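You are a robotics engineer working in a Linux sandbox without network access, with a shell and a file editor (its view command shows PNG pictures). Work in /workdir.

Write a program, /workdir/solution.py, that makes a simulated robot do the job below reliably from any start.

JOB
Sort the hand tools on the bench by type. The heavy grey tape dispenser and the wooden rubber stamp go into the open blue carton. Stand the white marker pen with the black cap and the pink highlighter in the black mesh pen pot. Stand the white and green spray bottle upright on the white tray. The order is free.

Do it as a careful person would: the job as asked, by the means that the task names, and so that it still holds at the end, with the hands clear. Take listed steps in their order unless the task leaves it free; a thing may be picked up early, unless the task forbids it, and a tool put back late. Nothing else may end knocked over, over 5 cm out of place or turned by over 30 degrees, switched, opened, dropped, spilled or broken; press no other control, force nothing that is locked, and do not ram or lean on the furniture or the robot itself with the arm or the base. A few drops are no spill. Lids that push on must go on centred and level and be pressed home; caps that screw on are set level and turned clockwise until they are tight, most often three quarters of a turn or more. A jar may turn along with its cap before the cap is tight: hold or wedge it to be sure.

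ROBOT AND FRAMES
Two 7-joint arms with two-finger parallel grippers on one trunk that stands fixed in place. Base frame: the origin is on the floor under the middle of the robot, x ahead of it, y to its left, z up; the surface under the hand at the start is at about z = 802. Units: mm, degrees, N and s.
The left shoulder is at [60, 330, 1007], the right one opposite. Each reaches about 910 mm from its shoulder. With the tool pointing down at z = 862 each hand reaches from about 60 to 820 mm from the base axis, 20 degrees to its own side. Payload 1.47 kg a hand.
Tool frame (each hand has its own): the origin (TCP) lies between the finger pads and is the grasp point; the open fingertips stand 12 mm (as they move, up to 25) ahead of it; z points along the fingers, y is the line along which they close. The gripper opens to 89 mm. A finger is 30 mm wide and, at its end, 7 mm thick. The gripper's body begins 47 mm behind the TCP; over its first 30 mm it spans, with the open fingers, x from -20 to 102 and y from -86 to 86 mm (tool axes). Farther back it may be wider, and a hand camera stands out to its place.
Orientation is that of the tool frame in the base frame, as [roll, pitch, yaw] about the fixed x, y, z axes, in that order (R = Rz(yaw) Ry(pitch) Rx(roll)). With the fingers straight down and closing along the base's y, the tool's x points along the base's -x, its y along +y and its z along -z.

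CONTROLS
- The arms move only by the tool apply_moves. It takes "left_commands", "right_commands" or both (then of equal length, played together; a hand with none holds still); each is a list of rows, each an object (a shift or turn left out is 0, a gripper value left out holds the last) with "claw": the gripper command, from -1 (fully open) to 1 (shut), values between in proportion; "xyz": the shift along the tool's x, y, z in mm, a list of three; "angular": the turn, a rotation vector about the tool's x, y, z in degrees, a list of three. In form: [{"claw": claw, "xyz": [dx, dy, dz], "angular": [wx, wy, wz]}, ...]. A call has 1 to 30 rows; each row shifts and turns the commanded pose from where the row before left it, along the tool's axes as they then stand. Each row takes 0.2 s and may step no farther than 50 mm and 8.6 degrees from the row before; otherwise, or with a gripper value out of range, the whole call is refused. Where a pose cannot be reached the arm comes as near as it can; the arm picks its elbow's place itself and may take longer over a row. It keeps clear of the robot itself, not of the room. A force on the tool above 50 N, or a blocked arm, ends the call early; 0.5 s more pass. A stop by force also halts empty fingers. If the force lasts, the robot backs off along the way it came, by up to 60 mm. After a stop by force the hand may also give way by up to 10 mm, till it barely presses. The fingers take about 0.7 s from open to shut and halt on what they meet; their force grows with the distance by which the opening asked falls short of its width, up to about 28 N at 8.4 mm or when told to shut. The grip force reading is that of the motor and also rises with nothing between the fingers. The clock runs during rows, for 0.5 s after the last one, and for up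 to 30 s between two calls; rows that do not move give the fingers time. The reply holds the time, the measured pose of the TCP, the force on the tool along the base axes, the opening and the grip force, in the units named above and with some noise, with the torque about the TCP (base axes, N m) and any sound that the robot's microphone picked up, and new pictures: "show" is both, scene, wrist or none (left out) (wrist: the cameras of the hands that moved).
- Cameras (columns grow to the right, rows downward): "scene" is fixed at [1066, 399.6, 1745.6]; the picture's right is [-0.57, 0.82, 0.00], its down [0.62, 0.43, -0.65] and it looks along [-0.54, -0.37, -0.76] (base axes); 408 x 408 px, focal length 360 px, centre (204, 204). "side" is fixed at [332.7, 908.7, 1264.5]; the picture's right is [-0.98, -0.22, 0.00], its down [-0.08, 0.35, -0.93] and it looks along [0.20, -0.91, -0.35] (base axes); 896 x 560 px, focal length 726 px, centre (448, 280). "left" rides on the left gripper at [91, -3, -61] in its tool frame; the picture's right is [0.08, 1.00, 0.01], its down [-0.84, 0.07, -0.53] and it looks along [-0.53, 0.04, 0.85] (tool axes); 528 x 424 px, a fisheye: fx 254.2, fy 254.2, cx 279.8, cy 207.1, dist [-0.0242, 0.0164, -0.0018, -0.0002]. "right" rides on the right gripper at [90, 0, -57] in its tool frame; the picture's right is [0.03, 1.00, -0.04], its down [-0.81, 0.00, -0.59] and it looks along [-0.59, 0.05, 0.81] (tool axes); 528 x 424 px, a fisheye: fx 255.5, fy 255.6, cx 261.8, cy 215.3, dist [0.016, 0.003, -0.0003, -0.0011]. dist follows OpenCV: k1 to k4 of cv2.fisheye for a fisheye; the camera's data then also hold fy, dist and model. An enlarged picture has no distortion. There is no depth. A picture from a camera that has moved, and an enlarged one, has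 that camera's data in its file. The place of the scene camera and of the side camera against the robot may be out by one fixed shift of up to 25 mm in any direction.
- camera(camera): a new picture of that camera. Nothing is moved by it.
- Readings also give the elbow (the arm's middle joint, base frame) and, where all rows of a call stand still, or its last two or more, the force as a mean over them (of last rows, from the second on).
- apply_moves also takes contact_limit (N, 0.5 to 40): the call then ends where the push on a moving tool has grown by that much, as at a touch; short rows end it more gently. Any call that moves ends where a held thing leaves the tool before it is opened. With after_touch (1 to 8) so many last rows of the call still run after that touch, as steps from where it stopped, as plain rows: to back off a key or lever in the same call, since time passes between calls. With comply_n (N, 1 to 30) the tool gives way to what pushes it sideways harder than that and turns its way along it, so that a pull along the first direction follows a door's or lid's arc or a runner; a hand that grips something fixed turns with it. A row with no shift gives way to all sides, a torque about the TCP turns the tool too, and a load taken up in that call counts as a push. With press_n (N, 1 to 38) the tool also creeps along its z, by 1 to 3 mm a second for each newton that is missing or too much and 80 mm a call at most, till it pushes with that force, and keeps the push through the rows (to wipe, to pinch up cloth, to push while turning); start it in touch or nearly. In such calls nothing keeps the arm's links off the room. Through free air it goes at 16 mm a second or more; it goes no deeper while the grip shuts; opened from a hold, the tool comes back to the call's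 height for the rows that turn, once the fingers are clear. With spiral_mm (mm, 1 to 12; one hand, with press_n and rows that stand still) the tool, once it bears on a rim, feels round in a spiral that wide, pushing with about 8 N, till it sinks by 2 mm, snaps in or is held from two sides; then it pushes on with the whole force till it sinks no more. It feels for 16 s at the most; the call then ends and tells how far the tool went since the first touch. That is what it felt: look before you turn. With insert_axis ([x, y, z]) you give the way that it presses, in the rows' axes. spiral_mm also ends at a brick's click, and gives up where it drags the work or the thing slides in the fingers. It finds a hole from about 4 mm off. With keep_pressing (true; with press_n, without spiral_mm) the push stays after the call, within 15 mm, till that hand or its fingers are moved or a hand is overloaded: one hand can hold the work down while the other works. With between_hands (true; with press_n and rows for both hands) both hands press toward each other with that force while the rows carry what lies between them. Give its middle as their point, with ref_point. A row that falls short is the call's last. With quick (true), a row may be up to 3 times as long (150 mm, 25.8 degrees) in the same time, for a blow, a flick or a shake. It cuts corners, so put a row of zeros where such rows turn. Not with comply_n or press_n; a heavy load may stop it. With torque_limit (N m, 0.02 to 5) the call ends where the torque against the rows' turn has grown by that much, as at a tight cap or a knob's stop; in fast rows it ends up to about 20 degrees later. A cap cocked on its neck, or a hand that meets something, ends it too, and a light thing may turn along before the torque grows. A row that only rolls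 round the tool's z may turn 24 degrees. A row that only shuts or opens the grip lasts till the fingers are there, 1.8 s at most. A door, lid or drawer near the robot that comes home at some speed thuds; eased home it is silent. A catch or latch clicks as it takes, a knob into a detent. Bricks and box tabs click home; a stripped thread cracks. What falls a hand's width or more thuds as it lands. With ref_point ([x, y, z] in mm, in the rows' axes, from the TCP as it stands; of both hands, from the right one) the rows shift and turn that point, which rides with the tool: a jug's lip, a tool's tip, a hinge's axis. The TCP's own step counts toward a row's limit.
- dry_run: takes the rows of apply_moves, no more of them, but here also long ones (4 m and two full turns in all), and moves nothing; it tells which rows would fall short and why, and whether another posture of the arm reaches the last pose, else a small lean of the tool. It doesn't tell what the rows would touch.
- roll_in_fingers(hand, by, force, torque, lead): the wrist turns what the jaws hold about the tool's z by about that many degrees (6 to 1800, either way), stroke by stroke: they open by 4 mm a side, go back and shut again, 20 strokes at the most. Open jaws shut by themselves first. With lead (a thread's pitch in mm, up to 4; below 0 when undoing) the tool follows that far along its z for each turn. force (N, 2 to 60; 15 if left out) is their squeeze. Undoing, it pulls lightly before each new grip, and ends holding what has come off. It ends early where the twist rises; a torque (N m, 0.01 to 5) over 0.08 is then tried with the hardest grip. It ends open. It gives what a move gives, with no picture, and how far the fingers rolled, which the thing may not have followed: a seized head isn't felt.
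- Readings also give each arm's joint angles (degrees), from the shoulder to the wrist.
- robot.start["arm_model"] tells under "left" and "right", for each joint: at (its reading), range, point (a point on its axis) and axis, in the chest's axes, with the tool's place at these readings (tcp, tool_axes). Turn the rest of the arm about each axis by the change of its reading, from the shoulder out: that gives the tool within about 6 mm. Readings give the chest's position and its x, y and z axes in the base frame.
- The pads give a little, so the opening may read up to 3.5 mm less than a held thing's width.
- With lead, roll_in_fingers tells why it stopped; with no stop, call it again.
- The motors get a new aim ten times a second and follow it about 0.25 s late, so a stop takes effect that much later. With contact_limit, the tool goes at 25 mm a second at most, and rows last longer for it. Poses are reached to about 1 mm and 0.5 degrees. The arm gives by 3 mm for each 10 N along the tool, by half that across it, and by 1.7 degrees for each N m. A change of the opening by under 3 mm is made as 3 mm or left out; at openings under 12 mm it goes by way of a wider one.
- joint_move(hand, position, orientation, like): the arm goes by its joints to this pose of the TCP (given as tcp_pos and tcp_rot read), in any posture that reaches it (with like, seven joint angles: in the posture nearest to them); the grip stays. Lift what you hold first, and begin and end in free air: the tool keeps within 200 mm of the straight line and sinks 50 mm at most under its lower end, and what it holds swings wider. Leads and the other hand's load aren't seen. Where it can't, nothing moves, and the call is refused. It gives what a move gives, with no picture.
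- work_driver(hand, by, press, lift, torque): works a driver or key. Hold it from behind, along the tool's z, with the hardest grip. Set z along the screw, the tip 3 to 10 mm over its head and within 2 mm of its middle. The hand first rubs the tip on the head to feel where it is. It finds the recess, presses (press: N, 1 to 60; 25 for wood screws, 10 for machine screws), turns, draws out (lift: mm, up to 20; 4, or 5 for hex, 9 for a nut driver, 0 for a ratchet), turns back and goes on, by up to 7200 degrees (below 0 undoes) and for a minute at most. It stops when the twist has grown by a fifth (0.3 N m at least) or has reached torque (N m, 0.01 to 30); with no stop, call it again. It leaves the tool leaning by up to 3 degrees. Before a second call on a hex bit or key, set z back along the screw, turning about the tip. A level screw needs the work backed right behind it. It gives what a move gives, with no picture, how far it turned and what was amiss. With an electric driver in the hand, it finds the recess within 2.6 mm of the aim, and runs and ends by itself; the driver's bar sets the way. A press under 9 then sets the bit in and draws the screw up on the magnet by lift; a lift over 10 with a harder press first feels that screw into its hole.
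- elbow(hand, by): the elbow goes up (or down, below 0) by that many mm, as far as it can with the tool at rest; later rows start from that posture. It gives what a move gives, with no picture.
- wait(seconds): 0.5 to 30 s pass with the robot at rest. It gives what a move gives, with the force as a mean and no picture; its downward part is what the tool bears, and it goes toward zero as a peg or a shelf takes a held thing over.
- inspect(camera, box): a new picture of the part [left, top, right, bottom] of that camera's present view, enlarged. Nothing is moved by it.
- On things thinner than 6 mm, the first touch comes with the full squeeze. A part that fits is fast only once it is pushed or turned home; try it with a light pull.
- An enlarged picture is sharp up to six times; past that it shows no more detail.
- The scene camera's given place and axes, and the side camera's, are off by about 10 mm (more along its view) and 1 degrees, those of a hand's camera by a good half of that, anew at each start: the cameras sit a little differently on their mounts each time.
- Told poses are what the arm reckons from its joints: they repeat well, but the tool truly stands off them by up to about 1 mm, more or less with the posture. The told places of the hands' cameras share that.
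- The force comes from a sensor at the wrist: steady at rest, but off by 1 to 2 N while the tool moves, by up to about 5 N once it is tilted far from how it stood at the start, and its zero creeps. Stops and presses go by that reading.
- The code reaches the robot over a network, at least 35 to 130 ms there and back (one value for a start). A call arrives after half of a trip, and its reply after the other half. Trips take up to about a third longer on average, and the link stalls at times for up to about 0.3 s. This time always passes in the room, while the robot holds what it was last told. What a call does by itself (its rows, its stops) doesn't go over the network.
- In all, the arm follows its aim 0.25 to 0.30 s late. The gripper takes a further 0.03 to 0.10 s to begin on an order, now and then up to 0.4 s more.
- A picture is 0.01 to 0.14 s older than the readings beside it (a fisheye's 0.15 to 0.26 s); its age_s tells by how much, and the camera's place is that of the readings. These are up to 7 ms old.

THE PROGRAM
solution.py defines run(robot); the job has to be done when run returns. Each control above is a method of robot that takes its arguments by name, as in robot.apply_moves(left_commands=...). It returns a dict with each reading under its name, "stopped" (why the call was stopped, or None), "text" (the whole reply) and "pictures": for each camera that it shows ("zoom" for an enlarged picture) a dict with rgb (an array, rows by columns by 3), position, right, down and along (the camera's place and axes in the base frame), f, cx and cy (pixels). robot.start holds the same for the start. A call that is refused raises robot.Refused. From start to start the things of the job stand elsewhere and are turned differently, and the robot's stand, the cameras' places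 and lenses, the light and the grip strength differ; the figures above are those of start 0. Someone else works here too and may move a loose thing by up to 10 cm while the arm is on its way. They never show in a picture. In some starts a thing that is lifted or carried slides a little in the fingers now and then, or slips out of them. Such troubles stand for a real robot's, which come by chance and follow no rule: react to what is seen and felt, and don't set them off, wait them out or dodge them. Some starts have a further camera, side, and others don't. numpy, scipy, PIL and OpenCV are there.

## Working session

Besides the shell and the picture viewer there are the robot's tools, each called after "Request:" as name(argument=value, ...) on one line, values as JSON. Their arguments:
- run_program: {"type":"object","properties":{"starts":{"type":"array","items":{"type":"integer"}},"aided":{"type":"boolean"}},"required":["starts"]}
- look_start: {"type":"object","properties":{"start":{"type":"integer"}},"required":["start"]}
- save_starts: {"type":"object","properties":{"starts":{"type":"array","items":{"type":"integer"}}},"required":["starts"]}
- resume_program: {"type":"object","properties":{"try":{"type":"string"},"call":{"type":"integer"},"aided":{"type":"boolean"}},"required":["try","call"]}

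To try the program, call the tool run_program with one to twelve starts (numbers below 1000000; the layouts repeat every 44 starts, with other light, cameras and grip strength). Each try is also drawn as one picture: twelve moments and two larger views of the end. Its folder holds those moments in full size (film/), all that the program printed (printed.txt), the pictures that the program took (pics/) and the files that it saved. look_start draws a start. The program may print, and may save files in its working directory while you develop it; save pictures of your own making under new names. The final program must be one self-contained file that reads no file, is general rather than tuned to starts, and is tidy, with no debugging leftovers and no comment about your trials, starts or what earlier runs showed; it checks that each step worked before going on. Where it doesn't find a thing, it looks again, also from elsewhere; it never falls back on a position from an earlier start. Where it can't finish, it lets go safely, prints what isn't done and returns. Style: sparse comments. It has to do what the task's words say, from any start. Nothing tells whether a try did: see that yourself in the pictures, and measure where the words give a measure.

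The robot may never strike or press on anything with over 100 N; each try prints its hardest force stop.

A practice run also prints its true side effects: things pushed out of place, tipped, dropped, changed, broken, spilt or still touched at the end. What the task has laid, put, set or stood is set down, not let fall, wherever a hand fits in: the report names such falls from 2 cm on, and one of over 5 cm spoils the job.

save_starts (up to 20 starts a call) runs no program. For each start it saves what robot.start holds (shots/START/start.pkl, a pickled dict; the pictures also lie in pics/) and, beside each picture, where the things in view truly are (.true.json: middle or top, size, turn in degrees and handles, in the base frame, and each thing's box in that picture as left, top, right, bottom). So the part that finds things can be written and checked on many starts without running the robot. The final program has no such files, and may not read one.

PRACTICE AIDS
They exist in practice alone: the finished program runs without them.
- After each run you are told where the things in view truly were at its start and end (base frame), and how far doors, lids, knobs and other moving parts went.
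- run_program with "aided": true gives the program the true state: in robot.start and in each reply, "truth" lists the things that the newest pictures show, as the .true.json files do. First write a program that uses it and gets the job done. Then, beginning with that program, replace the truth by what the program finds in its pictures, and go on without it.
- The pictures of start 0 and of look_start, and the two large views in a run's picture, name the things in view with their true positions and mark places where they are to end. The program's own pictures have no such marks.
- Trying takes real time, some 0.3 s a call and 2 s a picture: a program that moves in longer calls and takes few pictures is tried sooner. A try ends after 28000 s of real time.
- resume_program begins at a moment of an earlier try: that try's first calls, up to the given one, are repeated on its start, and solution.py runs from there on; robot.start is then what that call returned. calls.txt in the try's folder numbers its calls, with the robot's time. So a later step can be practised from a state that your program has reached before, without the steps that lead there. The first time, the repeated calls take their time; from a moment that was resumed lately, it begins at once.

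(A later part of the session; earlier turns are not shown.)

```bash
cd /workdir/dev; cat src/d_arm.py src/e_plan.py
```

```text
# ---------------------------------------------------------------- the arms

FULL_OPENING = 89
WRIST_BACK, WRIST_ASIDE, ARM_SPAN = 247, 76, 640


class Setback(Exception):
    """A step did not work out."""


def fingertip(opening):
    """How far the fingertips stand ahead of the TCP."""
    return np.sqrt(55 ** 2 - (opening / 2 - 9) ** 2) - 30


def release_opening(width):
    return min(width + 16, FULL_OPENING)


def hand_blocks(opening):
    tip, half = fingertip(opening), opening / 2
    blocks = [Block((-27, 27), (-52, 52), (-100, -47)), Block((-38, 38), (-50, 50), (-190, -95)),
              Block((-60, -30), (-19, 19), (-126, -82)), Block((74, 116), (-19, 19), (-102, -60)),
              Block((35, 80), (-8, 8), (-125, -92))]
    for side in (-1, 1):
        blocks += [Block((-15, 15), (side * half, side * (half + 7)), (tip - 14, tip)),
                   Block((-16, 16), (side * half, side * (half + 13)), (tip - 41, tip - 8)),
                   Block((-15, 15), (side * (half + 2), side * (half + 22)), (tip - 60, tip - 40)),
                   Block((-15, 15), (side * half, side * (half + 36)), (tip - 72, tip - 52)),
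                   Block((-12, 12), (side * (half + 20), side * (55 + 0.38 * opening)), (tip - 95, tip - 64))]
    return blocks


def hand_balls(opening):
    return np.vstack([block.balls(19) for block in hand_blocks(opening)])


def carry_balls(frames, balls):
    centres = carry(frames, balls[:, :3])
    return np.concatenate([centres, np.broadcast_to(balls[:, 3:], centres.shape[:-1] + (1,))], -1)


class Arm:
    """One arm's readings and kinematics."""

    def __init__(self, start, name):
        model = start["arm_model"][name]
        chest = pose(np.array(start["chest axes"]).T, start["chest position"])
        self.name = name
        self.side, self.other = (1, "right") if name == "left" else (-1, "left")
        self.zero, self.limits = np.array(model["at"]), np.array(model["range"]).T
        self.points = carry(chest, np.array(model["point"]))
        self.axes = unit(np.array(model["axis"])) @ chest[:3, :3].T
        self.skews = np.array([np.cross(np.eye(3), axis) for axis in self.axes])
        self.flange = chest @ pose(Rotation.from_matrix(np.array(model["tool_axes"]).T).as_matrix(), model["tcp"])
        self.shoulder = self.points[0]
        self.read(start)
        self.lens = start["pictures"][name]
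        self.camera = inv(self.tool) @ camera_pose(self.lens)
        self.correction, self.grey = np.eye(4), None
        self.held = self.hold = self.way_out = None
        self.load = 0

    def read(self, reply):
        rotation = Rotation.from_euler("xyz", reply[self.name + "_tcp_rot"], degrees=True).as_matrix()
        self.tool = pose(rotation, reply[self.name + "_tcp_pos"])
        self.joints = np.array(reply[self.name + "_joint angles"])
        self.opening = reply[self.name + "_grip_width"]
        self.force = np.array(reply[self.name + "_force"])

    def forward(self, joints):
        """Tool poses, joint points and joint axes for rows of joint angles."""
        angles = np.radians(joints - self.zero)[..., None, None]
        rotation, offset, points, axes = np.tile(np.eye(3), (len(joints), 1, 1)), 0, [], []
        for i, skew in enumerate(self.skews):
            points.append(rotation @ self.points[i] + offset)
            axes.append(rotation @ self.axes[i])
            rotation = rotation @ (np.eye(3) + np.sin(angles[:, i]) * skew + (1 - np.cos(angles[:, i])) * (skew @ skew))
            offset = points[-1] - rotation @ self.points[i]
        return pose(rotation, offset) @ self.flange, np.stack(points, 1), np.stack(axes, 1)

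    def follow(self, joints, paths):
        """Joint angles along paths of tool poses, and each path's strain (inf if it can't be followed)."""
        joints, track, strain = np.broadcast_to(joints, (len(paths), 7)), [], np.zeros(len(paths))
        for goal in paths.swapaxes(0, 1):
            before = joints
            for _ in range(3):
                tool, points, axes = self.forward(joints)
                twist = np.cross(tool[:, :3, :3], goal[:, :3, :3], axis=1).sum(2) / 2
                error = np.c_[origin(goal) - origin(tool), 300 * twist]
                slopes = np.concatenate([np.cross(axes, origin(tool)[:, None] - points), 300 * axes], 2)
                pull = np.linalg.solve(slopes.swapaxes(1, 2) @ slopes + 50 * np.eye(6), error[..., None])
                joints = (joints + np.degrees(slopes @ pull)[..., 0].clip(-25, 25)).clip(*self.limits)
            spare = np.minimum(joints - self.limits[0], self.limits[1] - joints).min(1)
            span = norm(points[:, 4] - self.shoulder, axis=1)
            jump = abs(joints - before).max(1)
            cost = 2 * ramp(spare, 20, 0) + ramp(span, ARM_SPAN - 30, ARM_SPAN) + 2 * ramp(jump, 18, 40)
            lost = (norm(error, axis=1) > 4) | (spare < 2) | (span > ARM_SPAN + 3) | (jump > 40)
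            strain = np.maximum(strain, np.where(lost, np.inf, cost))
            track.append(joints)
        return np.stack(track, 1), strain

    def awkwardness(self, tools):
        """A quick cost of tool poses: inf out of reach, more the farther the hand is twisted."""
        forward = tools[..., :3, 2]
        reach = origin(tools) - WRIST_BACK * forward - self.shoulder
        along = (reach * forward).sum(-1)
        span = np.hypot(along, norm(reach - along[..., None] * forward, axis=-1) - WRIST_ASIDE)
        twist = (1 - (unit(np.cross(reach, Z)) * tools[..., :3, 1]).sum(-1)) / 2
        return np.where((span > ARM_SPAN) | (span < 190), np.inf, twist ** 2 + ramp(span, ARM_SPAN - 40, ARM_SPAN))

    def link_balls(self, joints):
        _, points, axes = self.forward(joints.reshape(-1, 7))
        shoulder, elbow, wrist, knuckle = (points[:, i] for i in (0, 3, 4, 6))
        forearm = axes[:, 4] * ((elbow - wrist) * axes[:, 4]).sum(1, keepdims=True)
        balls = [(knuckle + k * axes[:, 6], 46) for k in (-30, 30)]
        balls += [(wrist + k * axes[:, 5], 52) for k in (-40, 40)]
        balls += [(wrist + k * forearm, 62) for k in (0.2, 0.4, 0.6, 0.8)]
        balls += [(shoulder + k * (elbow - shoulder), 85) for k in (0, 0.35, 0.7, 1)]
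        balls += [(shoulder - k * Z, 70) for k in (100, 200)]
        balls = np.stack([np.c_[centre, np.full(len(centre), radius)] for centre, radius in balls], 1)
        return balls.reshape(joints.shape[:-1] + balls.shape[1:])

    def balls(self):
        return np.vstack([self.link_balls(self.joints), carry_balls(self.tool, hand_balls(self.opening)[::4])])

    def outlines(self, camera):
        """Corners of the hand's pieces, a little enlarged, for masking pictures."""
        blocks = [block for block in hand_blocks(self.opening) if camera or block.centre[0] < 30]
        return [carry(self.tool, block.corners + 2 * np.sign(block.corners - block.centre)) for block in blocks]

    def window(self, target, radius):
        """The box of the camera's fisheye picture that shows a ball, or else the bench at large."""
        size, focal = np.array(self.lens["rgb"].shape[1::-1]), self.lens["f"]
        aside, half = (0, -20), 175
        if target is not None:
            sight = carry(inv(self.tool @ self.camera), target[None])[0]
            half = int(np.clip(focal * radius / norm(sight), 45, 165))
            aside = (focal * np.arctan2(norm(sight[:2]), sight[2]) * unit(sight[:2])).clip(half - 195, 195 - half)
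        middle = (np.array([self.lens["cx"], self.lens["cy"]]) + aside).clip(half, size - half).astype(int)
        return np.r_[middle - half, middle + half].tolist()

    def perch(self, target=None):
        """A pose high and to the side, with the camera turned toward the target."""
        position = np.array([330, 420 * self.side, 1320])
        sight = (np.array([650, 200 * self.side, BENCH_HEIGHT]) if target is None else target) - position
        lean = np.degrees(np.arctan2(norm(sight[:2]), -sight[2]))
        return tool_pose(position, np.clip(heading(sight + 150 * X), -50, 50), np.clip(lean + 22, 35, 65))

    def rows(self, frames, stride, swing=8):
        """Rows for apply_moves that lead through the poses, easing in and out."""
        frames = np.concatenate([[self.tool], frames])
        distance, angle = apart(frames[:-1], frames[1:])
        effort = np.r_[0, np.cumsum(np.maximum(distance / stride, angle / swing) + 1e-6)]
        counts = np.arange(1, np.ceil(effort[-1]) + 3)
        pace = np.minimum(counts, counts[::-1]).clip(1, 3)
        marks = np.interp(pace.cumsum() / pace.sum() * effort[-1], effort, range(len(frames)))
        index = marks.astype(int).clip(0, len(frames) - 2)
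        frames = np.concatenate([[self.tool], blend(frames[index], frames[index + 1], marks - index)])
        steps = inv(frames[:-1]) @ frames[1:]
        return [{"xyz": origin(step).tolist(), "angular": rotation_vector(step).tolist()} for step in steps]


# ---------------------------------------------------------------- planning

LEG_SAMPLES = (5, 22, 3, 6)


@dataclass
class Route:
    """Four legs of tool poses: up, across, down to the entry, and in to the goal."""
    cost: float
    legs: list
    joints: np.ndarray
    choice: int

    @property
    def entry(self):
        return self.legs[2][-1]

    @property
    def goal(self):
        return self.legs[3][-1]


@dataclass
class Pick:
    cost: float
    arm: Arm
    grip: Grip
    opening: float
    route: Route


def clearance(balls, things):
    """The least gap, up to 40 mm, between each set of balls and the things."""
    sets = balls.reshape(-1, *balls.shape[-2:])
    centres, radii = sets[..., :3], sets[..., 3]
    middle = centres.mean(1)
    extent = (norm(centres - middle[:, None], axis=2) + radii).max(1)
    gap = np.full(len(sets), 40.0)
    for thing in things:
        back = inv(thing.pose)
        for block in thing.blocks:
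            near = (block.distance(carry(back, middle)) < extent + gap) & (gap > -8)
            distance = block.distance(carry(back, centres[near].reshape(-1, 3))).reshape(radii[near].shape)
            gap[near] = np.minimum(gap[near], (distance - radii[near]).min(1))
    return gap.reshape(balls.shape[:-2])


def tightness(gap, ample, least):
    return np.where(gap < least, np.inf, 2.5 * ramp(gap, ample, least) ** 2)


def line(a, b, count):
    return blend(a[:, None], b[:, None], np.arange(1, count + 1) / count)


def sweep(a, b, long_way, count):
    """Like line, but turning about the vertical by the short way or the long one."""
    change = b[:, :3, :3] @ a[:, :3, :3].swapaxes(1, 2)
    spin = np.degrees(np.arctan2(change[:, 1, 0] - change[:, 0, 1], change[:, 0, 0] + change[:, 1, 1]))
    spin -= 360 * np.sign(spin) * long_way
    frames = line(a, pose((turn(Z, -spin) @ b)[:, :3, :3], origin(b)), count)
    turned = turn(Z, spin[:, None] * np.arange(1, count + 1) / count) @ frames
    return pose(turned[..., :3, :3], origin(frames)), abs(spin)


def raised(frames, height):
    return shift(z=(height - frames[..., 2, 3]).clip(0)) @ frames


def varied(frames, costs, count):
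    """Indices of cheap poses that differ from each other."""
    costs, chosen = costs.copy(), []
    while len(chosen) < count and np.isfinite(costs).any():
        chosen.append(costs.argmin())
        change = frames - frames[chosen[-1]]
        costs += 1.5 * ramp(norm(origin(change), axis=1) / 80 + norm(change[:, :3, :3], axis=(1, 2)), 1, 0)
        costs[chosen[-1]] = np.inf
    return np.array(chosen, int)


class Planner:
    """Chooses grasps, places and the ways between them, among the things as last seen."""

    def __init__(self, arms, scene):
        self.arms, self.scene = arms, scene
        self.random, self.variety = np.random.default_rng(0), 0

    def headroom(self, tools):
        """The height of the hand's body over the bench."""
        corners = np.vstack([block.corners for block in hand_blocks(FULL_OPENING)[:4]])
        return (tools[..., 2, :3] @ corners.T).min(-1) + tools[..., 2, 3] - self.scene.level

    def pose_costs(self, arm, goals, entries):
        return (arm.awkwardness(goals) + arm.awkwardness(entries)) / 2 + tightness(self.headroom(goals), 35, 10)

    def routes(self, arm, tool, joints, goals, entries, costs, balls, things):
        """Feasible routes from a pose to some of the goals, cheapest first."""
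        order, totals = np.argsort(costs)[:np.isfinite(costs).sum()], np.full(len(costs), np.inf)
        for first in range(0, len(order), 300):
            some = order[first:first + 300]
            if (totals < costs[some[0]] - 0.3).sum() > 20:
                break
            some = some[clearance(carry_balls(goals[some], balls), things) > 1]
            if len(some):
                gap = clearance(carry_balls(line(entries[some], goals[some], 4), balls), things).min(1)
                totals[some] = costs[some] + tightness(gap, 14, 1)
        chosen = varied(goals, totals, 12)
        if not len(chosen):
            return
        choice, lift, long_way = grid(chosen, (0, 45, 90, 140, 220, 320), (0, 1))
        start, entry = np.broadcast_to(tool, (len(choice), 4, 4)), entries[choice]
        height = np.minimum(tool[2, 3], entry[:, 2, 3]) + lift
        up, over = raised(start, height), raised(entry, height)
        across, spin = sweep(up, over, long_way, LEG_SAMPLES[1])
        legs = [line(start, up, LEG_SAMPLES[0]), across, line(over, entry, LEG_SAMPLES[2]),
                line(entry, goals[choice], LEG_SAMPLES[3])]
        paths = np.concatenate(legs, 1)
        track, strain = arm.follow(joints, paths)
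        queue = [(cost, False, i) for i, cost in enumerate(totals[choice] + strain + lift / 500 + spin / 500)
                 if np.isfinite(cost)]
        heapq.heapify(queue)
        served = set()
        while queue:
            cost, checked, i = heapq.heappop(queue)
            if choice[i] in served or np.isinf(cost):
                continue
            if checked:
                served.add(choice[i])
                yield Route(cost, [leg[i] for leg in legs], track[i, -1], choice[i])
            else:
                heapq.heappush(queue, (cost + self.risk(arm, tool, paths[i], track[i], balls, things), True, i))

    def risk(self, arm, tool, path, track, balls, things):
        """The cost of passing close to things, the bench or the other arm."""
        rise, flight = LEG_SAMPLES[0], sum(LEG_SAMPLES[:2])
        hand = carry_balls(np.concatenate([[tool], path[:-LEG_SAMPLES[3]]]), balls)
        gap = clearance(hand, things)
        free = np.minimum(gap, (hand[..., 2] - hand[..., 3]).min(1) - self.scene.level - 10)[rise:flight + 1]
        travel = norm(hand[flight, :, :3] - hand[rise, :, :3], axis=1).max()
        margin = min(1, travel / 150)
        if gap.min() < min(1, gap[0] - 2) or free.min() < 8 * margin:
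            return np.inf
        links = arm.link_balls(track)
        other = self.arms[arm.other].balls()
        own = np.concatenate([links, carry_balls(path, balls[::4])], 1)[::2].reshape(-1, 4)
        between = (cdist(own[:, :3], other[:, :3]) - own[:, 3:] - other[:, 3]).min()
        return (tightness(free.min(), 2 + 30 * margin, 8 * margin) + tightness(between, 60, 10)
                + tightness(clearance(links, things).min(), 30, 3)
                + tightness((links[:, :8, 2] - links[:, :8, 3]).min() - self.scene.level, 40, 15))

    def free_route(self, arm, goal):
        """A route for the empty hand to one pose, or None."""
        goals = goal[None]
        return next(self.routes(arm, arm.tool, arm.joints, goals, goals, np.zeros(1), hand_balls(arm.opening),
                                self.scene.known()), None)

    def grasps(self, thing, frame, grip):
        """Tool poses for a grip on a thing in a pose, and their costs."""
        axis, point = frame[:3, :3] @ grip.axis, carry(frame, np.array([grip.point]))[0]
        upright = abs(axis[2]) > 0.7
        if grip.round and upright:
            azimuths = np.arange(0, 360, 15)
        else:
            azimuths = heading(axis) + np.array([0, 180]) + (0 if grip.round else 90)
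        azimuth, tilt = grid(azimuths, np.arange(-grip.tilt, grip.tilt + 1, 10))
        tools = tool_pose(point, azimuth, tilt) @ shift(z=grip.depth - fingertip(grip.width))
        tips = carry(tools, lattice((-15, 15), 0, fingertip(grip.width)))
        short = (thing.foot(frame) + 1 - tips[..., 2].min(1)).clip(0)
        tools[:, :3, 3] += short[:, None] * (Z + unit(tools[:, :3, 2].round(3) * [1, 1, 0]))
        return tools, grip.cost + 0.3 * (tilt / grip.tilt) ** 2 + (np.inf if upright and not grip.round else 0)

    def home_places(self, thing):
        """Poses of a thing in its holder, their costs and the height to come in from."""
        scene, holder = self.scene, self.scene.homes[thing]
        if holder is scene.pot:
            spots = np.vstack([[(0, 0, 0)], oval(12, 12, 0, 6), oval(22, 22, 0, 12)])
            stances, stance_costs = turn(Y, [90, -90, 78, -78, 102, -102]), np.array([0.1, 0.1, 0, 0, 0, 0])
        else:
            spots = lattice(np.arange(-105, 106, 15), np.arange(-105, 106, 15), 0)
            stances = np.array(thing.rests if holder is scene.carton else thing.rests[:1])
            stance_costs = 3 * (1 - stances[:, 2, 2])
        spot, yaw, stance = grid(range(len(spots)), np.arange(0, 360, 15), range(len(stances)))
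        frames = holder.pose @ pose(position=spots[spot]) @ turn(Z, yaw) @ stances[stance]
        frames = thing.resting(frames, scene.level + FLOOR)
        gap = clearance(carry_balls(frames, thing.balls()), scene.known(thing))
        keep = (gap > 1) & holder.holds(thing.centre(frames), 10)
        costs = stance_costs[stance] + holder.centring * (norm(spots[spot], axis=1) / 100) ** 2
        costs += 0.4 * tightness(gap, 25, 1)
        return frames[keep], costs[keep], max(holder.corners[:, 2].max() + 20, 50)

    def bench_places(self, thing):
        """Like home_places, but on the bare bench, where the thing is well placed for a new grasp."""
        frames = (pose(position=self.scene.bare)[:, None] @ turn(Z, np.arange(0, 360, 30))).reshape(-1, 4, 4)
        frames = thing.resting(frames, self.scene.level)
        tools, costs = self.grasps(thing, np.eye(4), thing.grips[0])
        home, goals, easiest = self.home_places(thing), frames[:, None] @ tools, np.full(len(frames), 8.0)
        for arm in self.arms.values():
            total = costs + self.onward(arm, tools, home) + self.pose_costs(arm, goals, goals @ shift(z=-80))
            easiest = np.minimum(easiest, total.min(1))
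        gap = clearance(carry_balls(frames, thing.balls() + [0, 0, 0, 45]), self.scene.known(thing))
        return frames, easiest + tightness(gap, 40, -5), 50

    def onward(self, arm, holds, places):
        """For tool poses in a thing's frame, the least that putting it down could cost."""
        frames, costs, height = places
        return np.array([(costs + self.pose_costs(arm, frames @ hold, shift(z=height) @ frames @ hold)).min(initial=np.inf)
                         for hold in holds])

    def put_routes(self, arm, tool, joints, thing, hold, width, places):
        frames, costs, height = places
        goals = frames @ inv(hold)
        entries = shift(z=height) @ goals
        costs = costs + self.pose_costs(arm, goals, entries) + self.variety * self.random.random(len(goals))
        balls = np.vstack([hand_balls(release_opening(width)), carry_balls(hold, thing.balls())])
        return self.routes(arm, tool, joints, goals, entries, costs, balls, self.scene.known(thing))

    def picks(self, arm, thing, grip, slack, places):
        """Ways to a grip, ordered by their cost plus the least that putting down could cost."""
        tools, costs = self.grasps(thing, thing.pose, grip)
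        entries = tools @ shift(z=-80)
        costs = costs + self.pose_costs(arm, tools, entries) + self.variety * self.random.random(len(tools))
        costs[clearance(carry_balls(tools, hand_balls(grip.width + 12)), [thing]) < 0] = np.inf
        onward, usable = np.zeros(len(tools)), np.isfinite(costs)
        onward[usable] = self.onward(arm, inv(thing.pose) @ tools[usable], places)
        opening = min(grip.width + slack, FULL_OPENING)
        balls = hand_balls(opening)
        for route in self.routes(arm, arm.tool, arm.joints, tools, entries, costs + onward, balls, self.scene.known()):
            yield route.cost, Pick(route.cost - onward[route.choice], arm, grip, opening, route)

    def best_pick(self, arms, thing, places):
        """The cheapest pick from which one of the places can be reached, or None."""
        for slack in (28, 12):
            options = [self.picks(arm, thing, grip, slack, places) for arm in arms for grip in thing.grips]
            best, least = None, np.inf
            for number, (bound, pick) in enumerate(heapq.merge(*options, key=lambda option: option[0])):
                if bound > least - 0.15 * number:
                    break
                goal, joints = pick.route.goal, pick.route.joints
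                hold = inv(goal) @ thing.pose
                put = next(self.put_routes(pick.arm, goal, joints, thing, hold, pick.grip.width, places), None)
                if put and pick.cost + put.cost < least:
                    pick.cost += put.cost
                    best, least = pick, pick.cost
            if best:
                return best
        return None
```

```bash
cd /workdir/dev; cat src/f_job.py; cat tail.py; cat ed.py; cat vw.py
```

```text
# ---------------------------------------------------------------- the job

MOST_TRIES = 7
EASY_POSTURE = [0, -55, 0, 122, 0, 60, 0]
SURVEY = ((400, 150, 1300, -30, 52), (430, 300, 1330, -10, 75), (360, 400, 1300, 15, 42))
SECOND_SURVEY = ((520, 120, 1260, -15, 25), (480, 480, 1290, -40, 35), (330, 250, 1250, 25, 20))


class Job:
    def __init__(self, robot):
        self.robot, self.scene = robot, Scene()
        self.arms = {name: Arm(robot.start, name) for name in ("left", "right")}
        self.planner = Planner(self.arms, self.scene)

    def read(self, reply):
        for arm in self.arms.values():
            arm.read(reply)
            if arm.held:
                arm.held.pose = arm.tool @ arm.hold
        return reply["stopped"]

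    def play(self, arm, rows, **options):
        for first in range(0, len(rows), 30):
            stopped = self.read(self.robot.apply_moves(**{arm.name + "_commands": rows[first:first + 30]}, **options))
            if stopped and arm.held:
                self.read(self.robot.wait(seconds=0.8))
            if arm.held and arm.opening < 6:
                thing = self.let_go(arm)
                raise Setback(f"the {thing.name} slipped out of the fingers")
            if stopped:
                return stopped
        return None

    def let_go(self, arm):
        thing, arm.held = arm.held, None
        thing.pose, thing.lost = self.scene.settled(thing), True
        return thing

    def move(self, arm, frames, stride=45, **options):
        if max(part.max() for part in apart(arm.tool, np.array(frames))) < 0.7:
            return
        stopped = self.play(arm, arm.rows(frames, stride), **options)
        distance, angle = apart(arm.tool, frames[-1])
        if stopped or distance > 8 or angle > 4:
            raise Setback(f"the {arm.name} hand did not get there ({stopped or 'out of reach'})")

    def touch(self, arm, depth, force):
        """Sink slowly until something pushes back; tells whether it did."""
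        return bool(self.play(arm, arm.rows([shift(z=-depth) @ arm.tool], 1.2), contact_limit=force))

    def open(self, arm, opening):
        self.play(arm, [{"claw": 1 - 2 * opening / FULL_OPENING}, {}])

    def travel(self, arm, route):
        for leg in route.legs[:3]:
            self.move(arm, leg, 30 if arm.held else 45)

    def swing(self, arm, goal):
        angles = Rotation.from_matrix(goal[:3, :3]).as_euler("xyz", degrees=True)
        self.read(self.robot.joint_move(hand=arm.name, position=origin(goal).tolist(), orientation=angles.tolist(),
                                        like=EASY_POSTURE))

    def go(self, arm, goal):
        """Take the empty hand to a pose high over the bench."""
        route = self.planner.free_route(arm, goal)
        if route:
            self.travel(arm, route)
        else:
            self.play(arm, arm.rows([raised(arm.tool, self.scene.level + 380)], 30), contact_limit=10)
            self.swing(arm, goal)

    def rest(self, arm, target=None):
        self.go(arm, arm.perch(target))
        if arm.opening < FULL_OPENING - 5:
            self.open(arm, FULL_OPENING)

    def look(self, arm, target=None, radius=170):
        box = arm.window(target, radius)
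        picture = self.robot.inspect(camera=arm.name, box=box)["pictures"]["zoom"]
        other = self.arms[arm.other]
        balls = np.vstack([each.link_balls(each.joints) for each in (arm, other)])
        view = View(picture, arm.name, arm.outlines(camera=False) + other.outlines(camera=True), balls)
        view.mount(arm.correction)
        if arm.grey is not None:
            view.balance(arm.grey)
        return view

    def watch(self, arm, target=None, radius=170):
        """A view from each hand, once this one has settled."""
        self.play(arm, [{}])
        return [self.look(each, target, radius) for each in (arm, self.arms[arm.other])]

    def tour(self, stations):
        views = []
        for arm in self.arms.values():
            for x, y, z, azimuth, tilt in stations:
                self.go(arm, tool_pose((x, y * arm.side, z), azimuth * arm.side, tilt))
                self.play(arm, [{}])
                views.append(self.look(arm))
            self.rest(arm)
        return views + self.watch(arm)

    def survey(self):
        """Calibrate the hand cameras and find everything."""
        for arm in sorted(self.arms.values(), key=lambda each: -each.side * each.tool[1, 3]):
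            self.go(arm, pose(arm.tool[:3, :3], (300, 250 * arm.side, 1290)))
        views = self.watch(arm)
        self.rest(self.arms["right"])
        views += self.tour(SURVEY)
        corrections = calibrate(views)
        for arm in self.arms.values():
            own = [view for view in views if view.hand == arm.name]
            arm.correction = corrections[arm.name]
            arm.grey = bench_grey(own, lattice(range(450, 1000, 20), range(-500, 700, 20), BENCH_HEIGHT))
            for view in own:
                view.mount(arm.correction)
                view.balance(arm.grey)
        for thing in self.scene.things:
            self.scene.find(thing, views)
        self.scene.map_bench(views)

    def seek(self, *needed):
        """Look for lost things: where they were, then all over the bench, then from other sides."""
        left = self.arms["left"]
        for thing in needed:
            if thing.lost and thing.pose is not None:
                self.scene.track(thing, self.watch(left, thing.centre(), 250))
        for stations in ((), SECOND_SURVEY, SURVEY):
            if any(thing.lost for thing in needed):
                views = self.tour(stations)
                for thing in self.scene.things:
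                    if thing.lost:
                        self.scene.find(thing, views)
        for thing in needed:
            if thing.lost:
                raise Setback(f"the {thing.name} was not found")

    def refresh(self, views, *needed):
        """Bring all loose things up to date; the needed ones have to be seen."""
        held = [arm.held for arm in self.arms.values()]
        for thing in self.scene.known(self.scene.shelf):
            if thing not in held and not self.scene.track(thing, views, 0 if thing in needed else 10) and thing in needed:
                raise Setback(f"the {thing.name} is not to be seen")

    def reach_for(self, pick, thing, places):
        """Bring the open fingers around the thing, following it if it is moved."""
        arm = pick.arm
        for _ in range(5):
            planned = thing.pose
            self.open(arm, pick.opening)
            self.travel(arm, pick.route)
            self.refresh(self.watch(arm, thing.centre()), thing)
            if thing.moved(planned) < 8:
                goal, seen = thing.pose @ inv(planned) @ pick.route.goal, thing.pose
                entry = goal @ inv(pick.route.goal) @ pick.route.entry
                self.move(arm, [entry])
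                arm.way_out = entry
                self.move(arm, [shift(z=6) @ goal], 15, contact_limit=6)
                if self.scene.track(thing, self.watch(arm, thing.centre())) is not False and thing.moved(seen) < 6:
                    return pick, goal
                self.move(arm, [entry], 15)
            pick = self.planner.best_pick([arm], thing, places(thing))
            if not pick:
                break
        raise Setback(f"the {thing.name} was moved out of the hand's way")

    def grasp(self, pick, thing, goal):
        arm = pick.arm
        tips = carry(goal, lattice((-15, 15), 0, fingertip(pick.grip.width)))
        if tips[:, 2].min() > thing.foot() + 5:
            self.move(arm, [goal], 3, contact_limit=6)
        elif self.touch(arm, 14, 3):
            self.move(arm, [shift(z=3.5) @ arm.tool], 3)
        self.play(arm, [{}, {}])
        unloaded = arm.force[2]
        self.open(arm, 0)
        if not -5 < arm.opening - pick.grip.width < 7:
            raise Setback(f"the fingers missed the {thing.name}")
        hold = inv(arm.tool) @ thing.pose
        arm.held, arm.hold = thing, shift(y=-carry(hold, np.array([pick.grip.point]))[0, 1]) @ hold
        arm.way_out = None
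        self.move(arm, [shift(z=25) @ arm.tool], 8)
        self.play(arm, [{}, {}])
        arm.load = max(unloaded - arm.force[2], 0)

    def check_hold(self, arm, views):
        """See how the thing sits in the fingers now."""
        thing, others = arm.held, self.scene.known(arm.held)
        pads = arm.tool @ shift(z=fingertip(arm.opening) - 10)
        frame, score = best_fit(thing, [thing.pose], views, others, IN_HAND, pads)
        if score < SURE:
            x, z, angle = grid(range(-20, 21, 4), range(-12, 21, 4), range(-60, 61, 3))
            frames = pads @ shift(x, 0, z) @ turn(Y, angle) @ inv(pads) @ thing.pose
            other = best_fit(thing, best_guesses(thing, frames, views, 3), views, others, IN_HAND, pads)
            frame, score = other if other[1] > score + 0.1 else (frame, score)
        if score > FOUND:
            thing.pose, arm.hold = frame, inv(arm.tool) @ frame

    def bring(self, arm, places):
        """Carry the held thing to just over its place; returns the tool pose that sets it down."""
        thing, holder = arm.held, self.scene.homes[arm.held]
        needed = [holder] if places == self.planner.home_places else []
        for _ in range(6):
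            routes = self.planner.put_routes(arm, arm.tool, arm.joints, thing, arm.hold, arm.opening, places(thing))
            route = next(routes, None)
            if not route:
                break
            hold, stood = arm.hold, holder.pose
            self.travel(arm, route)
            views = self.watch(arm, (thing.centre() + thing.centre(route.goal @ hold)) / 2, 200)
            self.check_hold(arm, views)
            self.refresh(views, *needed)
            if thing.moved(arm.tool @ hold) < 6 and holder.moved(stood) < 6:
                slide = thing.centre(arm.tool @ hold) - thing.centre() + (origin(holder.pose) - origin(stood)) * (1 - Z)
                return pose(position=slide) @ route.goal
        raise Setback(f"no way to put the {thing.name} down")

    def set_down(self, arm, goal):
        above = raised(goal, arm.tool[2, 3])
        self.move(arm, [above], 10)
        arm.way_out = above
        self.move(arm, [shift(z=10) @ goal], 15, contact_limit=5 + arm.load / 2)
        if not self.touch(arm, 24, 2.5 + arm.load):
            raise Setback(f"nothing bears the {arm.held.name}")
        self.move(arm, [shift(z=1.5) @ arm.tool], 2)
        self.let_go(arm)
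        self.open(arm, release_opening(arm.opening))
        self.move(arm, [above], 15)
        arm.way_out = None

    def back_out(self, arm):
        if arm.way_out is not None:
            self.play(arm, arm.rows([arm.way_out], 15))
            arm.way_out = None

    def deliver(self, arm, choices):
        """Set the held thing down at the first kind of place that works out."""
        for places in choices:
            try:
                self.check_hold(arm, self.watch(arm, arm.held.centre()))
                return self.set_down(arm, self.bring(arm, places))
            except Setback as setback:
                if not arm.held:
                    raise
                print("Trying again:", setback)
                self.back_out(arm)
                self.planner.variety += 0.5
        raise Setback(f"no place to put the {arm.held.name}")

    def transfer(self, thing):
        """Take a thing home or, if no single grasp does that, to a handier place on the bench."""
        holder, home, bench = self.scene.homes[thing], self.planner.home_places, self.planner.bench_places
        self.seek(holder, thing)
        for places in (home, bench):
            pick = self.planner.best_pick(self.arms.values(), thing, places(thing))
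            if pick:
                break
        else:
            raise Setback(f"no way to take the {thing.name}")
        arm = pick.arm
        self.rest(self.arms[arm.other], (thing.centre() + holder.centre()) / 2)
        pick, goal = self.reach_for(pick, thing, places)
        self.grasp(pick, thing, goal)
        self.deliver(arm, [places] * 3 + [bench] * 2)
        self.refresh(self.watch(arm, thing.centre()), thing)
        self.rest(arm)

    def recover(self):
        """Lower and free whatever is still held, and bring the hands clear."""
        for arm in sorted(self.arms.values(), key=lambda each: each.tool[2, 3]):
            with suppress(Setback):
                if arm.held:
                    depth = arm.held.foot() - self.scene.level + 10
                    self.play(arm, arm.rows([shift(z=-depth) @ arm.tool], 3), contact_limit=4 + arm.load)
                    self.let_go(arm)
            self.open(arm, release_opening(arm.opening))
            self.back_out(arm)
            with suppress(Setback, self.robot.Refused):
                self.rest(arm)

    def undone(self):
        return [thing for thing in self.scene.homes if not self.scene.at_home(thing)]

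    def work(self):
        self.survey()
        tries = dict.fromkeys(self.scene.homes, 0)
        while True:
            self.refresh(self.watch(self.arms["left"]))
            waiting = [thing for thing in self.undone() if tries[thing] < MOST_TRIES]
            if not waiting:
                break
            thing = min(waiting, key=lambda each: tries[each] // 3)
            self.planner.variety = 0.3 * tries[thing]
            tries[thing] += 1
            try:
                self.transfer(thing)
            except (Setback, self.robot.Refused) as setback:
                print("Setback:", setback)
                self.recover()


def run(robot):
    job = Job(robot)
    job.work()
    for thing in job.undone():
        print(f"Not done: the {thing.name} is not in its place ({job.scene.homes[thing].name}).")


# ======== dev only
import pickle as _pk, time as _tm, traceback as _tb
np.set_printoptions(precision=1, suppress=True, linewidth=220)
_NM = {'carton': 'display carton', 'tray': 'weighing tray'}
_L = []; _V = []; _T = {}; _J = []
def _log(*a): _L.append(' '.join(f'{x:.2f}' if isinstance(x, float) else str(x) for x in a))
def _err(t, F=None):
    u = _T.get(_NM.get(t.name, t.name)); F = t.pose if F is None else F
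    if F is None: return 'none'
    if not u: return f'at {t.centre(F)}'
    c = t.centre(F) - (u['centre'] if 'centre' in u else np.array(u['top']) + [0, 0, 8])
    return f"err {c} yaw {(heading(F[:3, 0]) - u['yaw'] + 90) % 180 - 90:.0f} ttilt {u.get('tilt')}"
def _wrap(cls, name, after=None, before=None):
    f = getattr(cls, name)
    def g(*a, **k):
        st = before(*a, **k) if before else None
        r = f(*a, **k)
        if after: after(r, st, *a, **k)
        return r
    setattr(cls, name, g)
def _tilt(F): return float(np.degrees(np.arccos(-F[2, 2].clip(-1, 1))) * np.sign(F[2, 0] + 1e-6))
_S = []
_bf = best_fit
def best_fit(*a, **k):
    r = _bf(*a, **k); _S.append(round(float(r[1]), 2)); return r
def _pre(s, t, *a, **k): _S.clear(); return t.pose
def _snap(job):
    for v in _V[-2:]: v['poses'] = {t.name: t.pose for t in job.scene.things}; v['level'] = job.scene.level
def _trk(r, st, s, t, views, least=0):
    _snap(_J[0])
    if (r is not None and (not r or t.moved(st) > 0)) or not least: _log("    track" if least else "  TRACK", t.name, r, list(_S), 'moved', float(t.moved(st)), _err(t))
_wrap(Scene, 'find', lambda r, st, s, t, v: (_snap(_J[0]), _log('  find', t.name, r, list(_S), _err(t))), _pre)
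_wrap(Scene, 'track', _trk, _pre)
_wrap(Job, 'check_hold', lambda r, st, s, arm, v: (_snap(s), _log('  hold', list(_S), 'moved', float(arm.held.moved(st)), 'rot', rotation_vector(inv(arm.tool) @ arm.held.pose @ inv(st) @ arm.tool), _err(arm.held))), lambda s, arm, v: _pre(s, arm.held))
def _lk(v, st, s, arm, *a, **k):
    _V.append(dict(jpg=cv2.imencode('.jpg', v.rgb, [1, 97])[1], f=v.focal, c=v.middle + .5, told=v.told, hand=v.hand, blocks=v.blocks, balls=v.balls, truth=dict(_T),
                   before={t.name: t.pose for t in s.scene.things}, arms={n: (a.tool, a.joints, a.opening, a.held and a.held.name, a.hold) for n, a in s.arms.items()})); _log('   view', len(_V) - 1, arm.name)
_wrap(Job, 'look', _lk)
_wrap(Planner, 'best_pick', lambda k, st, s, arms, t, *a, **kw: _log('PICK', t.name, *([k.arm.name, float(k.cost), 'grip', k.grip.point, 'tilt', _tilt(k.route.goal), 'open', k.opening] if k else [None]), 'cpu', _tm.process_time() - st), lambda *a, **k: _tm.process_time())
_wrap(Job, 'travel', lambda r, st, s, arm, ro: _log('  travelled', float(ro.cost), 'tilt', _tilt(ro.goal)))
_wrap(Job, 'grasp', lambda r, st, s, pick, *a: _log('  GRASPED weight', pick.arm.load))
class _R:
    def __init__(s, r): s.r = r; s.start = r.start; s.Refused = r.Refused
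    def __getattr__(s, n):
        def f(**k):
            try: r = getattr(s.r, n)(**k)
            except s.r.Refused as e: _log('REFUSED', n, e); raise
            _T.update({t['name']: t for t in r.get('truth') or []})
            if 'left_tcp_pos' in r:
                h = k.get('hand') or ('left' if 'left_commands' in k else 'right'); rows = k.get(h + '_commands', [])
                if rows != [{}] or r['stopped']:
                    _log('      >', h[0], r['clock'], n[:5], len(rows), k.get('contact_limit', ''), np.array(r[h + '_tcp_pos']), 'q', np.array(r[h + '_joint angles']).round().astype(int), 'F', np.array(r[h + '_force']), r[h + '_torque'], 'w', r[h + '_grip_width'], r[h + '_grip_force'], r['stopped'] or '', *[v for q, v in r.items() if 'sound' in q])
            return r
        return f
_print = print
def print(*a): _log('PRINT', *a); _print(*a)
_run = run
_wrap(Job, '__init__', lambda r, st, s, *a: _J.append(s))
def run(robot):
    for x in (_L, _V, _T, _J): x.clear()
    t0 = _tm.process_time()
    try: _run(_R(robot))
    except Exception: print(_tb.format_exc()[-900:])
    _log('cpu', _tm.process_time() - t0)
    open('log.txt', 'w').write('\n'.join(_L))
    _pk.dump((_V, {n: (a.correction, a.grey) for n, a in _J[0].arms.items()}, robot.start), open('d.pkl', 'wb'))
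import glob
def sub(f,*pairs):
    p=glob.glob(f'/workdir/dev/src/{f}*')[0] if '.' not in f else f; s=open(p).read()
    for a,b in zip(pairs[::2],pairs[1::2]):
        if isinstance(a,tuple):
            i=s.index(a[0]); j=s.index(a[1],i+1) if a[1] else len(s); s=s[:i]+b+s[j:]
        else:
            assert s.count(a)==1,(s.count(a),a); s=s.replace(a,b)
    open(p,'w').write(s)
import pickle,time,sys,glob
for f in sorted(glob.glob('/workdir/dev/src/*.py')): exec(compile(open(f).read(),f,'exec'))
np.set_printoptions(precision=1,suppress=True,linewidth=200)
NM={'carton':'display carton','tray':'weighing tray'}
def mont(ims,n,s=None):
    ims=[cv2.resize(i,(s,s),interpolation=cv2.INTER_AREA) if s else i for i in ims]
    ims+= [ims[0]*0]*(-len(ims)%n); return np.vstack([np.hstack(ims[i:i+n]) for i in range(0,len(ims),n)])[:,:,::-1]
class Run:
    def __init__(s,name):
        s.dir=sorted(glob.glob(f'/workdir/runs/{name}' if '_' in str(name) else f'/workdir/runs/*_start{name}'))[-1]
        s.V,s.C,s.S=pickle.load(open(s.dir+'/d.pkl','rb'))
    def view(s,i):
        d=s.V[i]; F=d['told']
        v=View(dict(rgb=cv2.imdecode(d['jpg'],1),f=d['f'],cx=d['c'][0],cy=d['c'][1],right=F[:3,0],down=F[:3,1],along=F[:3,2],position=F[:3,3]),d['hand'],d['blocks'],d['balls'])
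        v.mount(s.C[v.hand][0]); v.balance(s.C[v.hand][1]); return v
    def scene(s,i,key='poses'):
        while key not in s.V[i]: i+=1
        sc=Scene(); sc.level=s.V[i].get('level',800)
        for t in sc.things: t.pose=s.V[i][key][t.name]
        return sc
    def truth(s,i,t):
        u=s.V[i]['truth'].get(NM.get(t.name,t.name))
        if not u or u.get('tilt',0)>3: return None
        F=turn(Z,u['yaw']); c=u['centre'] if 'centre' in u else np.array(u['top'])+[0,0,8]
        return pose(position=c-t.centre(F))@F
def draw(v,things,label='',k=2):
    im=cv2.resize(v.rgb,None,fx=k,fy=k,interpolation=cv2.INTER_CUBIC)
    im=cv2.convertScaleAbs(im,alpha=min(2,200/np.percentile(im,97)))
    for t in things:
        for c,P,N,L in visible_outline(t,t.pose,v,[o for o in things if o is not t]):
            for u in v.project(P): cv2.circle(im,tuple((u*k+k/2).astype(int)),2,(255,255,0),-1)
    cv2.drawContours(im,cv2.findContours(cv2.resize(v.clear,None,fx=k,fy=k),cv2.RETR_LIST,cv2.CHAIN_APPROX_SIMPLE)[0],-1,(255,0,0),1)
    cv2.putText(im,str(label),(10,50),0,1.6,(0,255,255),3)
    return im
if __name__=='__main__':
    R=Run(sys.argv[1]); ids=list(map(int,sys.argv[2:])); n=min(len(ids),3 if len(ids) in(5,6,9) else 4)
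    cv2.imwrite('/workdir/dev/a.png',mont([draw(R.view(i),R.scene(i).known(),i) for i in ids],n,min(600,1600//n)))
```

```bash
cd /workdir/runs; ls; grep -v '^      >' 010_start0/log.txt | grep -v '^   view' | cut -c1-170 | head -90
```

```text
004_start0
005_start0
006_start10
006_start14
006_start24
006_start25
006_start33
006_start9
007_start1
008_start1
009_start1
010_start0
010_start14
010_start2
010_start25
010_start3
010_start7
  travelled 0.00 tilt 0.00
  travelled 0.00 tilt 0.00
  travelled 0.31 tilt 58.75
  travelled 0.30 tilt 52.00
  travelled 0.04 tilt 75.00
  travelled 0.05 tilt 42.00
  travelled 0.08 tilt 58.75
  travelled 0.01 tilt 52.00
  travelled 0.04 tilt 75.00
  travelled 0.05 tilt 42.00
  travelled 0.08 tilt 58.75
  find carton True [0.86] err [-0.1 -0.6 -1.4] yaw -0 ttilt 0
  find shelf True [0.78, 0.78] at [1075.5 -367.7 1112.6]
  find tray True [0.79] err [-3.2 -0.  -0.6] yaw 0 ttilt None
  find pen pot True [0.61] err [-1.6 -0.3 -0. ] yaw 54 ttilt 0
  find spray bottle True [0.52, 0.02, 0.08] err [-1.2  0.9 -1.3] yaw 2 ttilt 0
  find tape dispenser True [0.8] err [ 0.4 -0.  -1.6] yaw -0 ttilt 0
  find rubber stamp True [0.85] err [-0.4 -0.5 -0.2] yaw 0 ttilt 0
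  find highlighter True [0.01, 0.85] err [-0.9 -0.7  0.6] yaw -0 ttilt 0
  find marker pen True [0.17, 0.85] err [-2.8 -0.7 -0.1] yaw -0 ttilt 0
    track tray True [0.77] moved 11.92 err [ -2.3 -11.8  -1.7] yaw 0 ttilt None
    track spray bottle False [0.29, 0.29, 0.05, 0.05] moved 0.00 err [-1.2  0.9 -1.3] yaw 2 ttilt 0
  TRACK spray bottle False [0.29, 0.28, 0.05, 0.07] moved 0.00 err [-1.2  0.9 -1.3] yaw 2 ttilt 0
  travelled 0.00 tilt 58.75
  travelled 0.00 tilt 58.75
  find spray bottle False [0.3, 0.05, 0.05] err [-1.2  0.9 -1.3] yaw 2 ttilt 0
  travelled 0.02 tilt 25.00
  travelled 0.05 tilt 35.00
  travelled 0.13 tilt 20.00
  travelled 0.10 tilt 58.75
  travelled 0.02 tilt 25.00
  travelled 0.05 tilt 35.00
  travelled 0.13 tilt 20.00
  travelled 0.10 tilt 58.75
  find spray bottle False [0.07, 0.05, 0.07] err [-1.2  0.9 -1.3] yaw 2 ttilt 0
  travelled 0.01 tilt 52.00
  travelled 0.04 tilt 75.00
  travelled 0.05 tilt 42.00
  travelled 0.08 tilt 58.75
  travelled 0.01 tilt 52.00
  travelled 0.04 tilt 75.00
  travelled 0.05 tilt 42.00
  travelled 0.08 tilt 58.75
  find spray bottle False [0.04, 0.03, 0.07] err [-1.2  0.9 -1.3] yaw 2 ttilt 0
PRINT Setback: the spray bottle was not found
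  travelled 0.00 tilt 58.75
  travelled 0.00 tilt 58.75
PICK spray bottle right 1.02 grip (0, 0, 253) tilt -40.00 open 54 cpu 0.96
  travelled 0.05 tilt 65.00
  travelled 0.73 tilt -40.00
  TRACK spray bottle False [0.2, 0.16, 0.0, 0.0] moved 0.00 err [-1.2  0.9 -1.3] yaw 2 ttilt 0
PRINT Setback: the spray bottle is not to be seen
  travelled 0.10 tilt 58.75
  travelled 0.05 tilt 58.75
    track spray bottle False [0.29, 0.29, 0.05, 0.04] moved 0.00 err [-1.2  0.9 -1.3] yaw 2 ttilt 0
  TRACK spray bottle False [0.28, 0.28, 0.05, 0.07] moved 0.00 err [-1.2  0.9 -1.3] yaw 2 ttilt 0
  travelled 0.00 tilt 58.75
  travelled 0.00 tilt 58.75
  find spray bottle False [0.13, 0.05, 0.09] err [-1.2  0.9 -1.3] yaw 2 ttilt 0
  travelled 0.02 tilt 25.00
  travelled 0.05 tilt 35.00
  travelled 0.13 tilt 20.00
  travelled 0.10 tilt 58.75
  travelled 0.02 tilt 25.00
  travelled 0.05 tilt 35.00
  travelled 0.13 tilt 20.00
  travelled 0.10 tilt 58.75
  find spray bottle False [0.07, 0.08, 0.06] err [-1.2  0.9 -1.3] yaw 2 ttilt 0
  travelled 0.01 tilt 52.00
  travelled 0.04 tilt 75.00
  travelled 0.05 tilt 42.00
  travelled 0.08 tilt 58.75
  travelled 0.01 tilt 52.00
  travelled 0.04 tilt 75.00
  travelled 0.05 tilt 42.00
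  travelled 0.08 tilt 58.75
  find spray bottle False [0.24, 0.04, 0.08] err [-1.2  0.9 -1.3] yaw 2 ttilt 0
PRINT Setback: the spray bottle was not found
  travelled 0.00 tilt 58.75
  travelled 0.00 tilt 58.75
PICK tape dispenser left 2.42 grip (0, 0, 28) tilt 30.00 open 86 cpu 0.70
  travelled 0.05 tilt 65.00
  travelled 1.29 tilt 30.00
  TRACK tape dispenser True [0.87] moved 3.66 err [-2.6 -0.6  0.1] yaw 0 ttilt 0
  TRACK tape dispenser True [0.75] moved 0.66 err [-3.  -0.2  0.5] yaw 0 ttilt 0
  GRASPED weight 6.20
  hold [0.67] moved 2.76 rot [-1.5  0.5 -1.2] err [-2.2  1.2 -0. ] yaw 0 ttilt 0
  travelled 1.11 tilt 29.53
  hold [0.44, 0.59] moved 6.05 rot [-0.1  2.9  0.1] err [ 1.7  0.  -2. ] yaw 0 ttilt 2
  TRACK carton True [0.83] moved 2.07 err [ 1.7 -0.1 -2. ] yaw -0 ttilt 0
```

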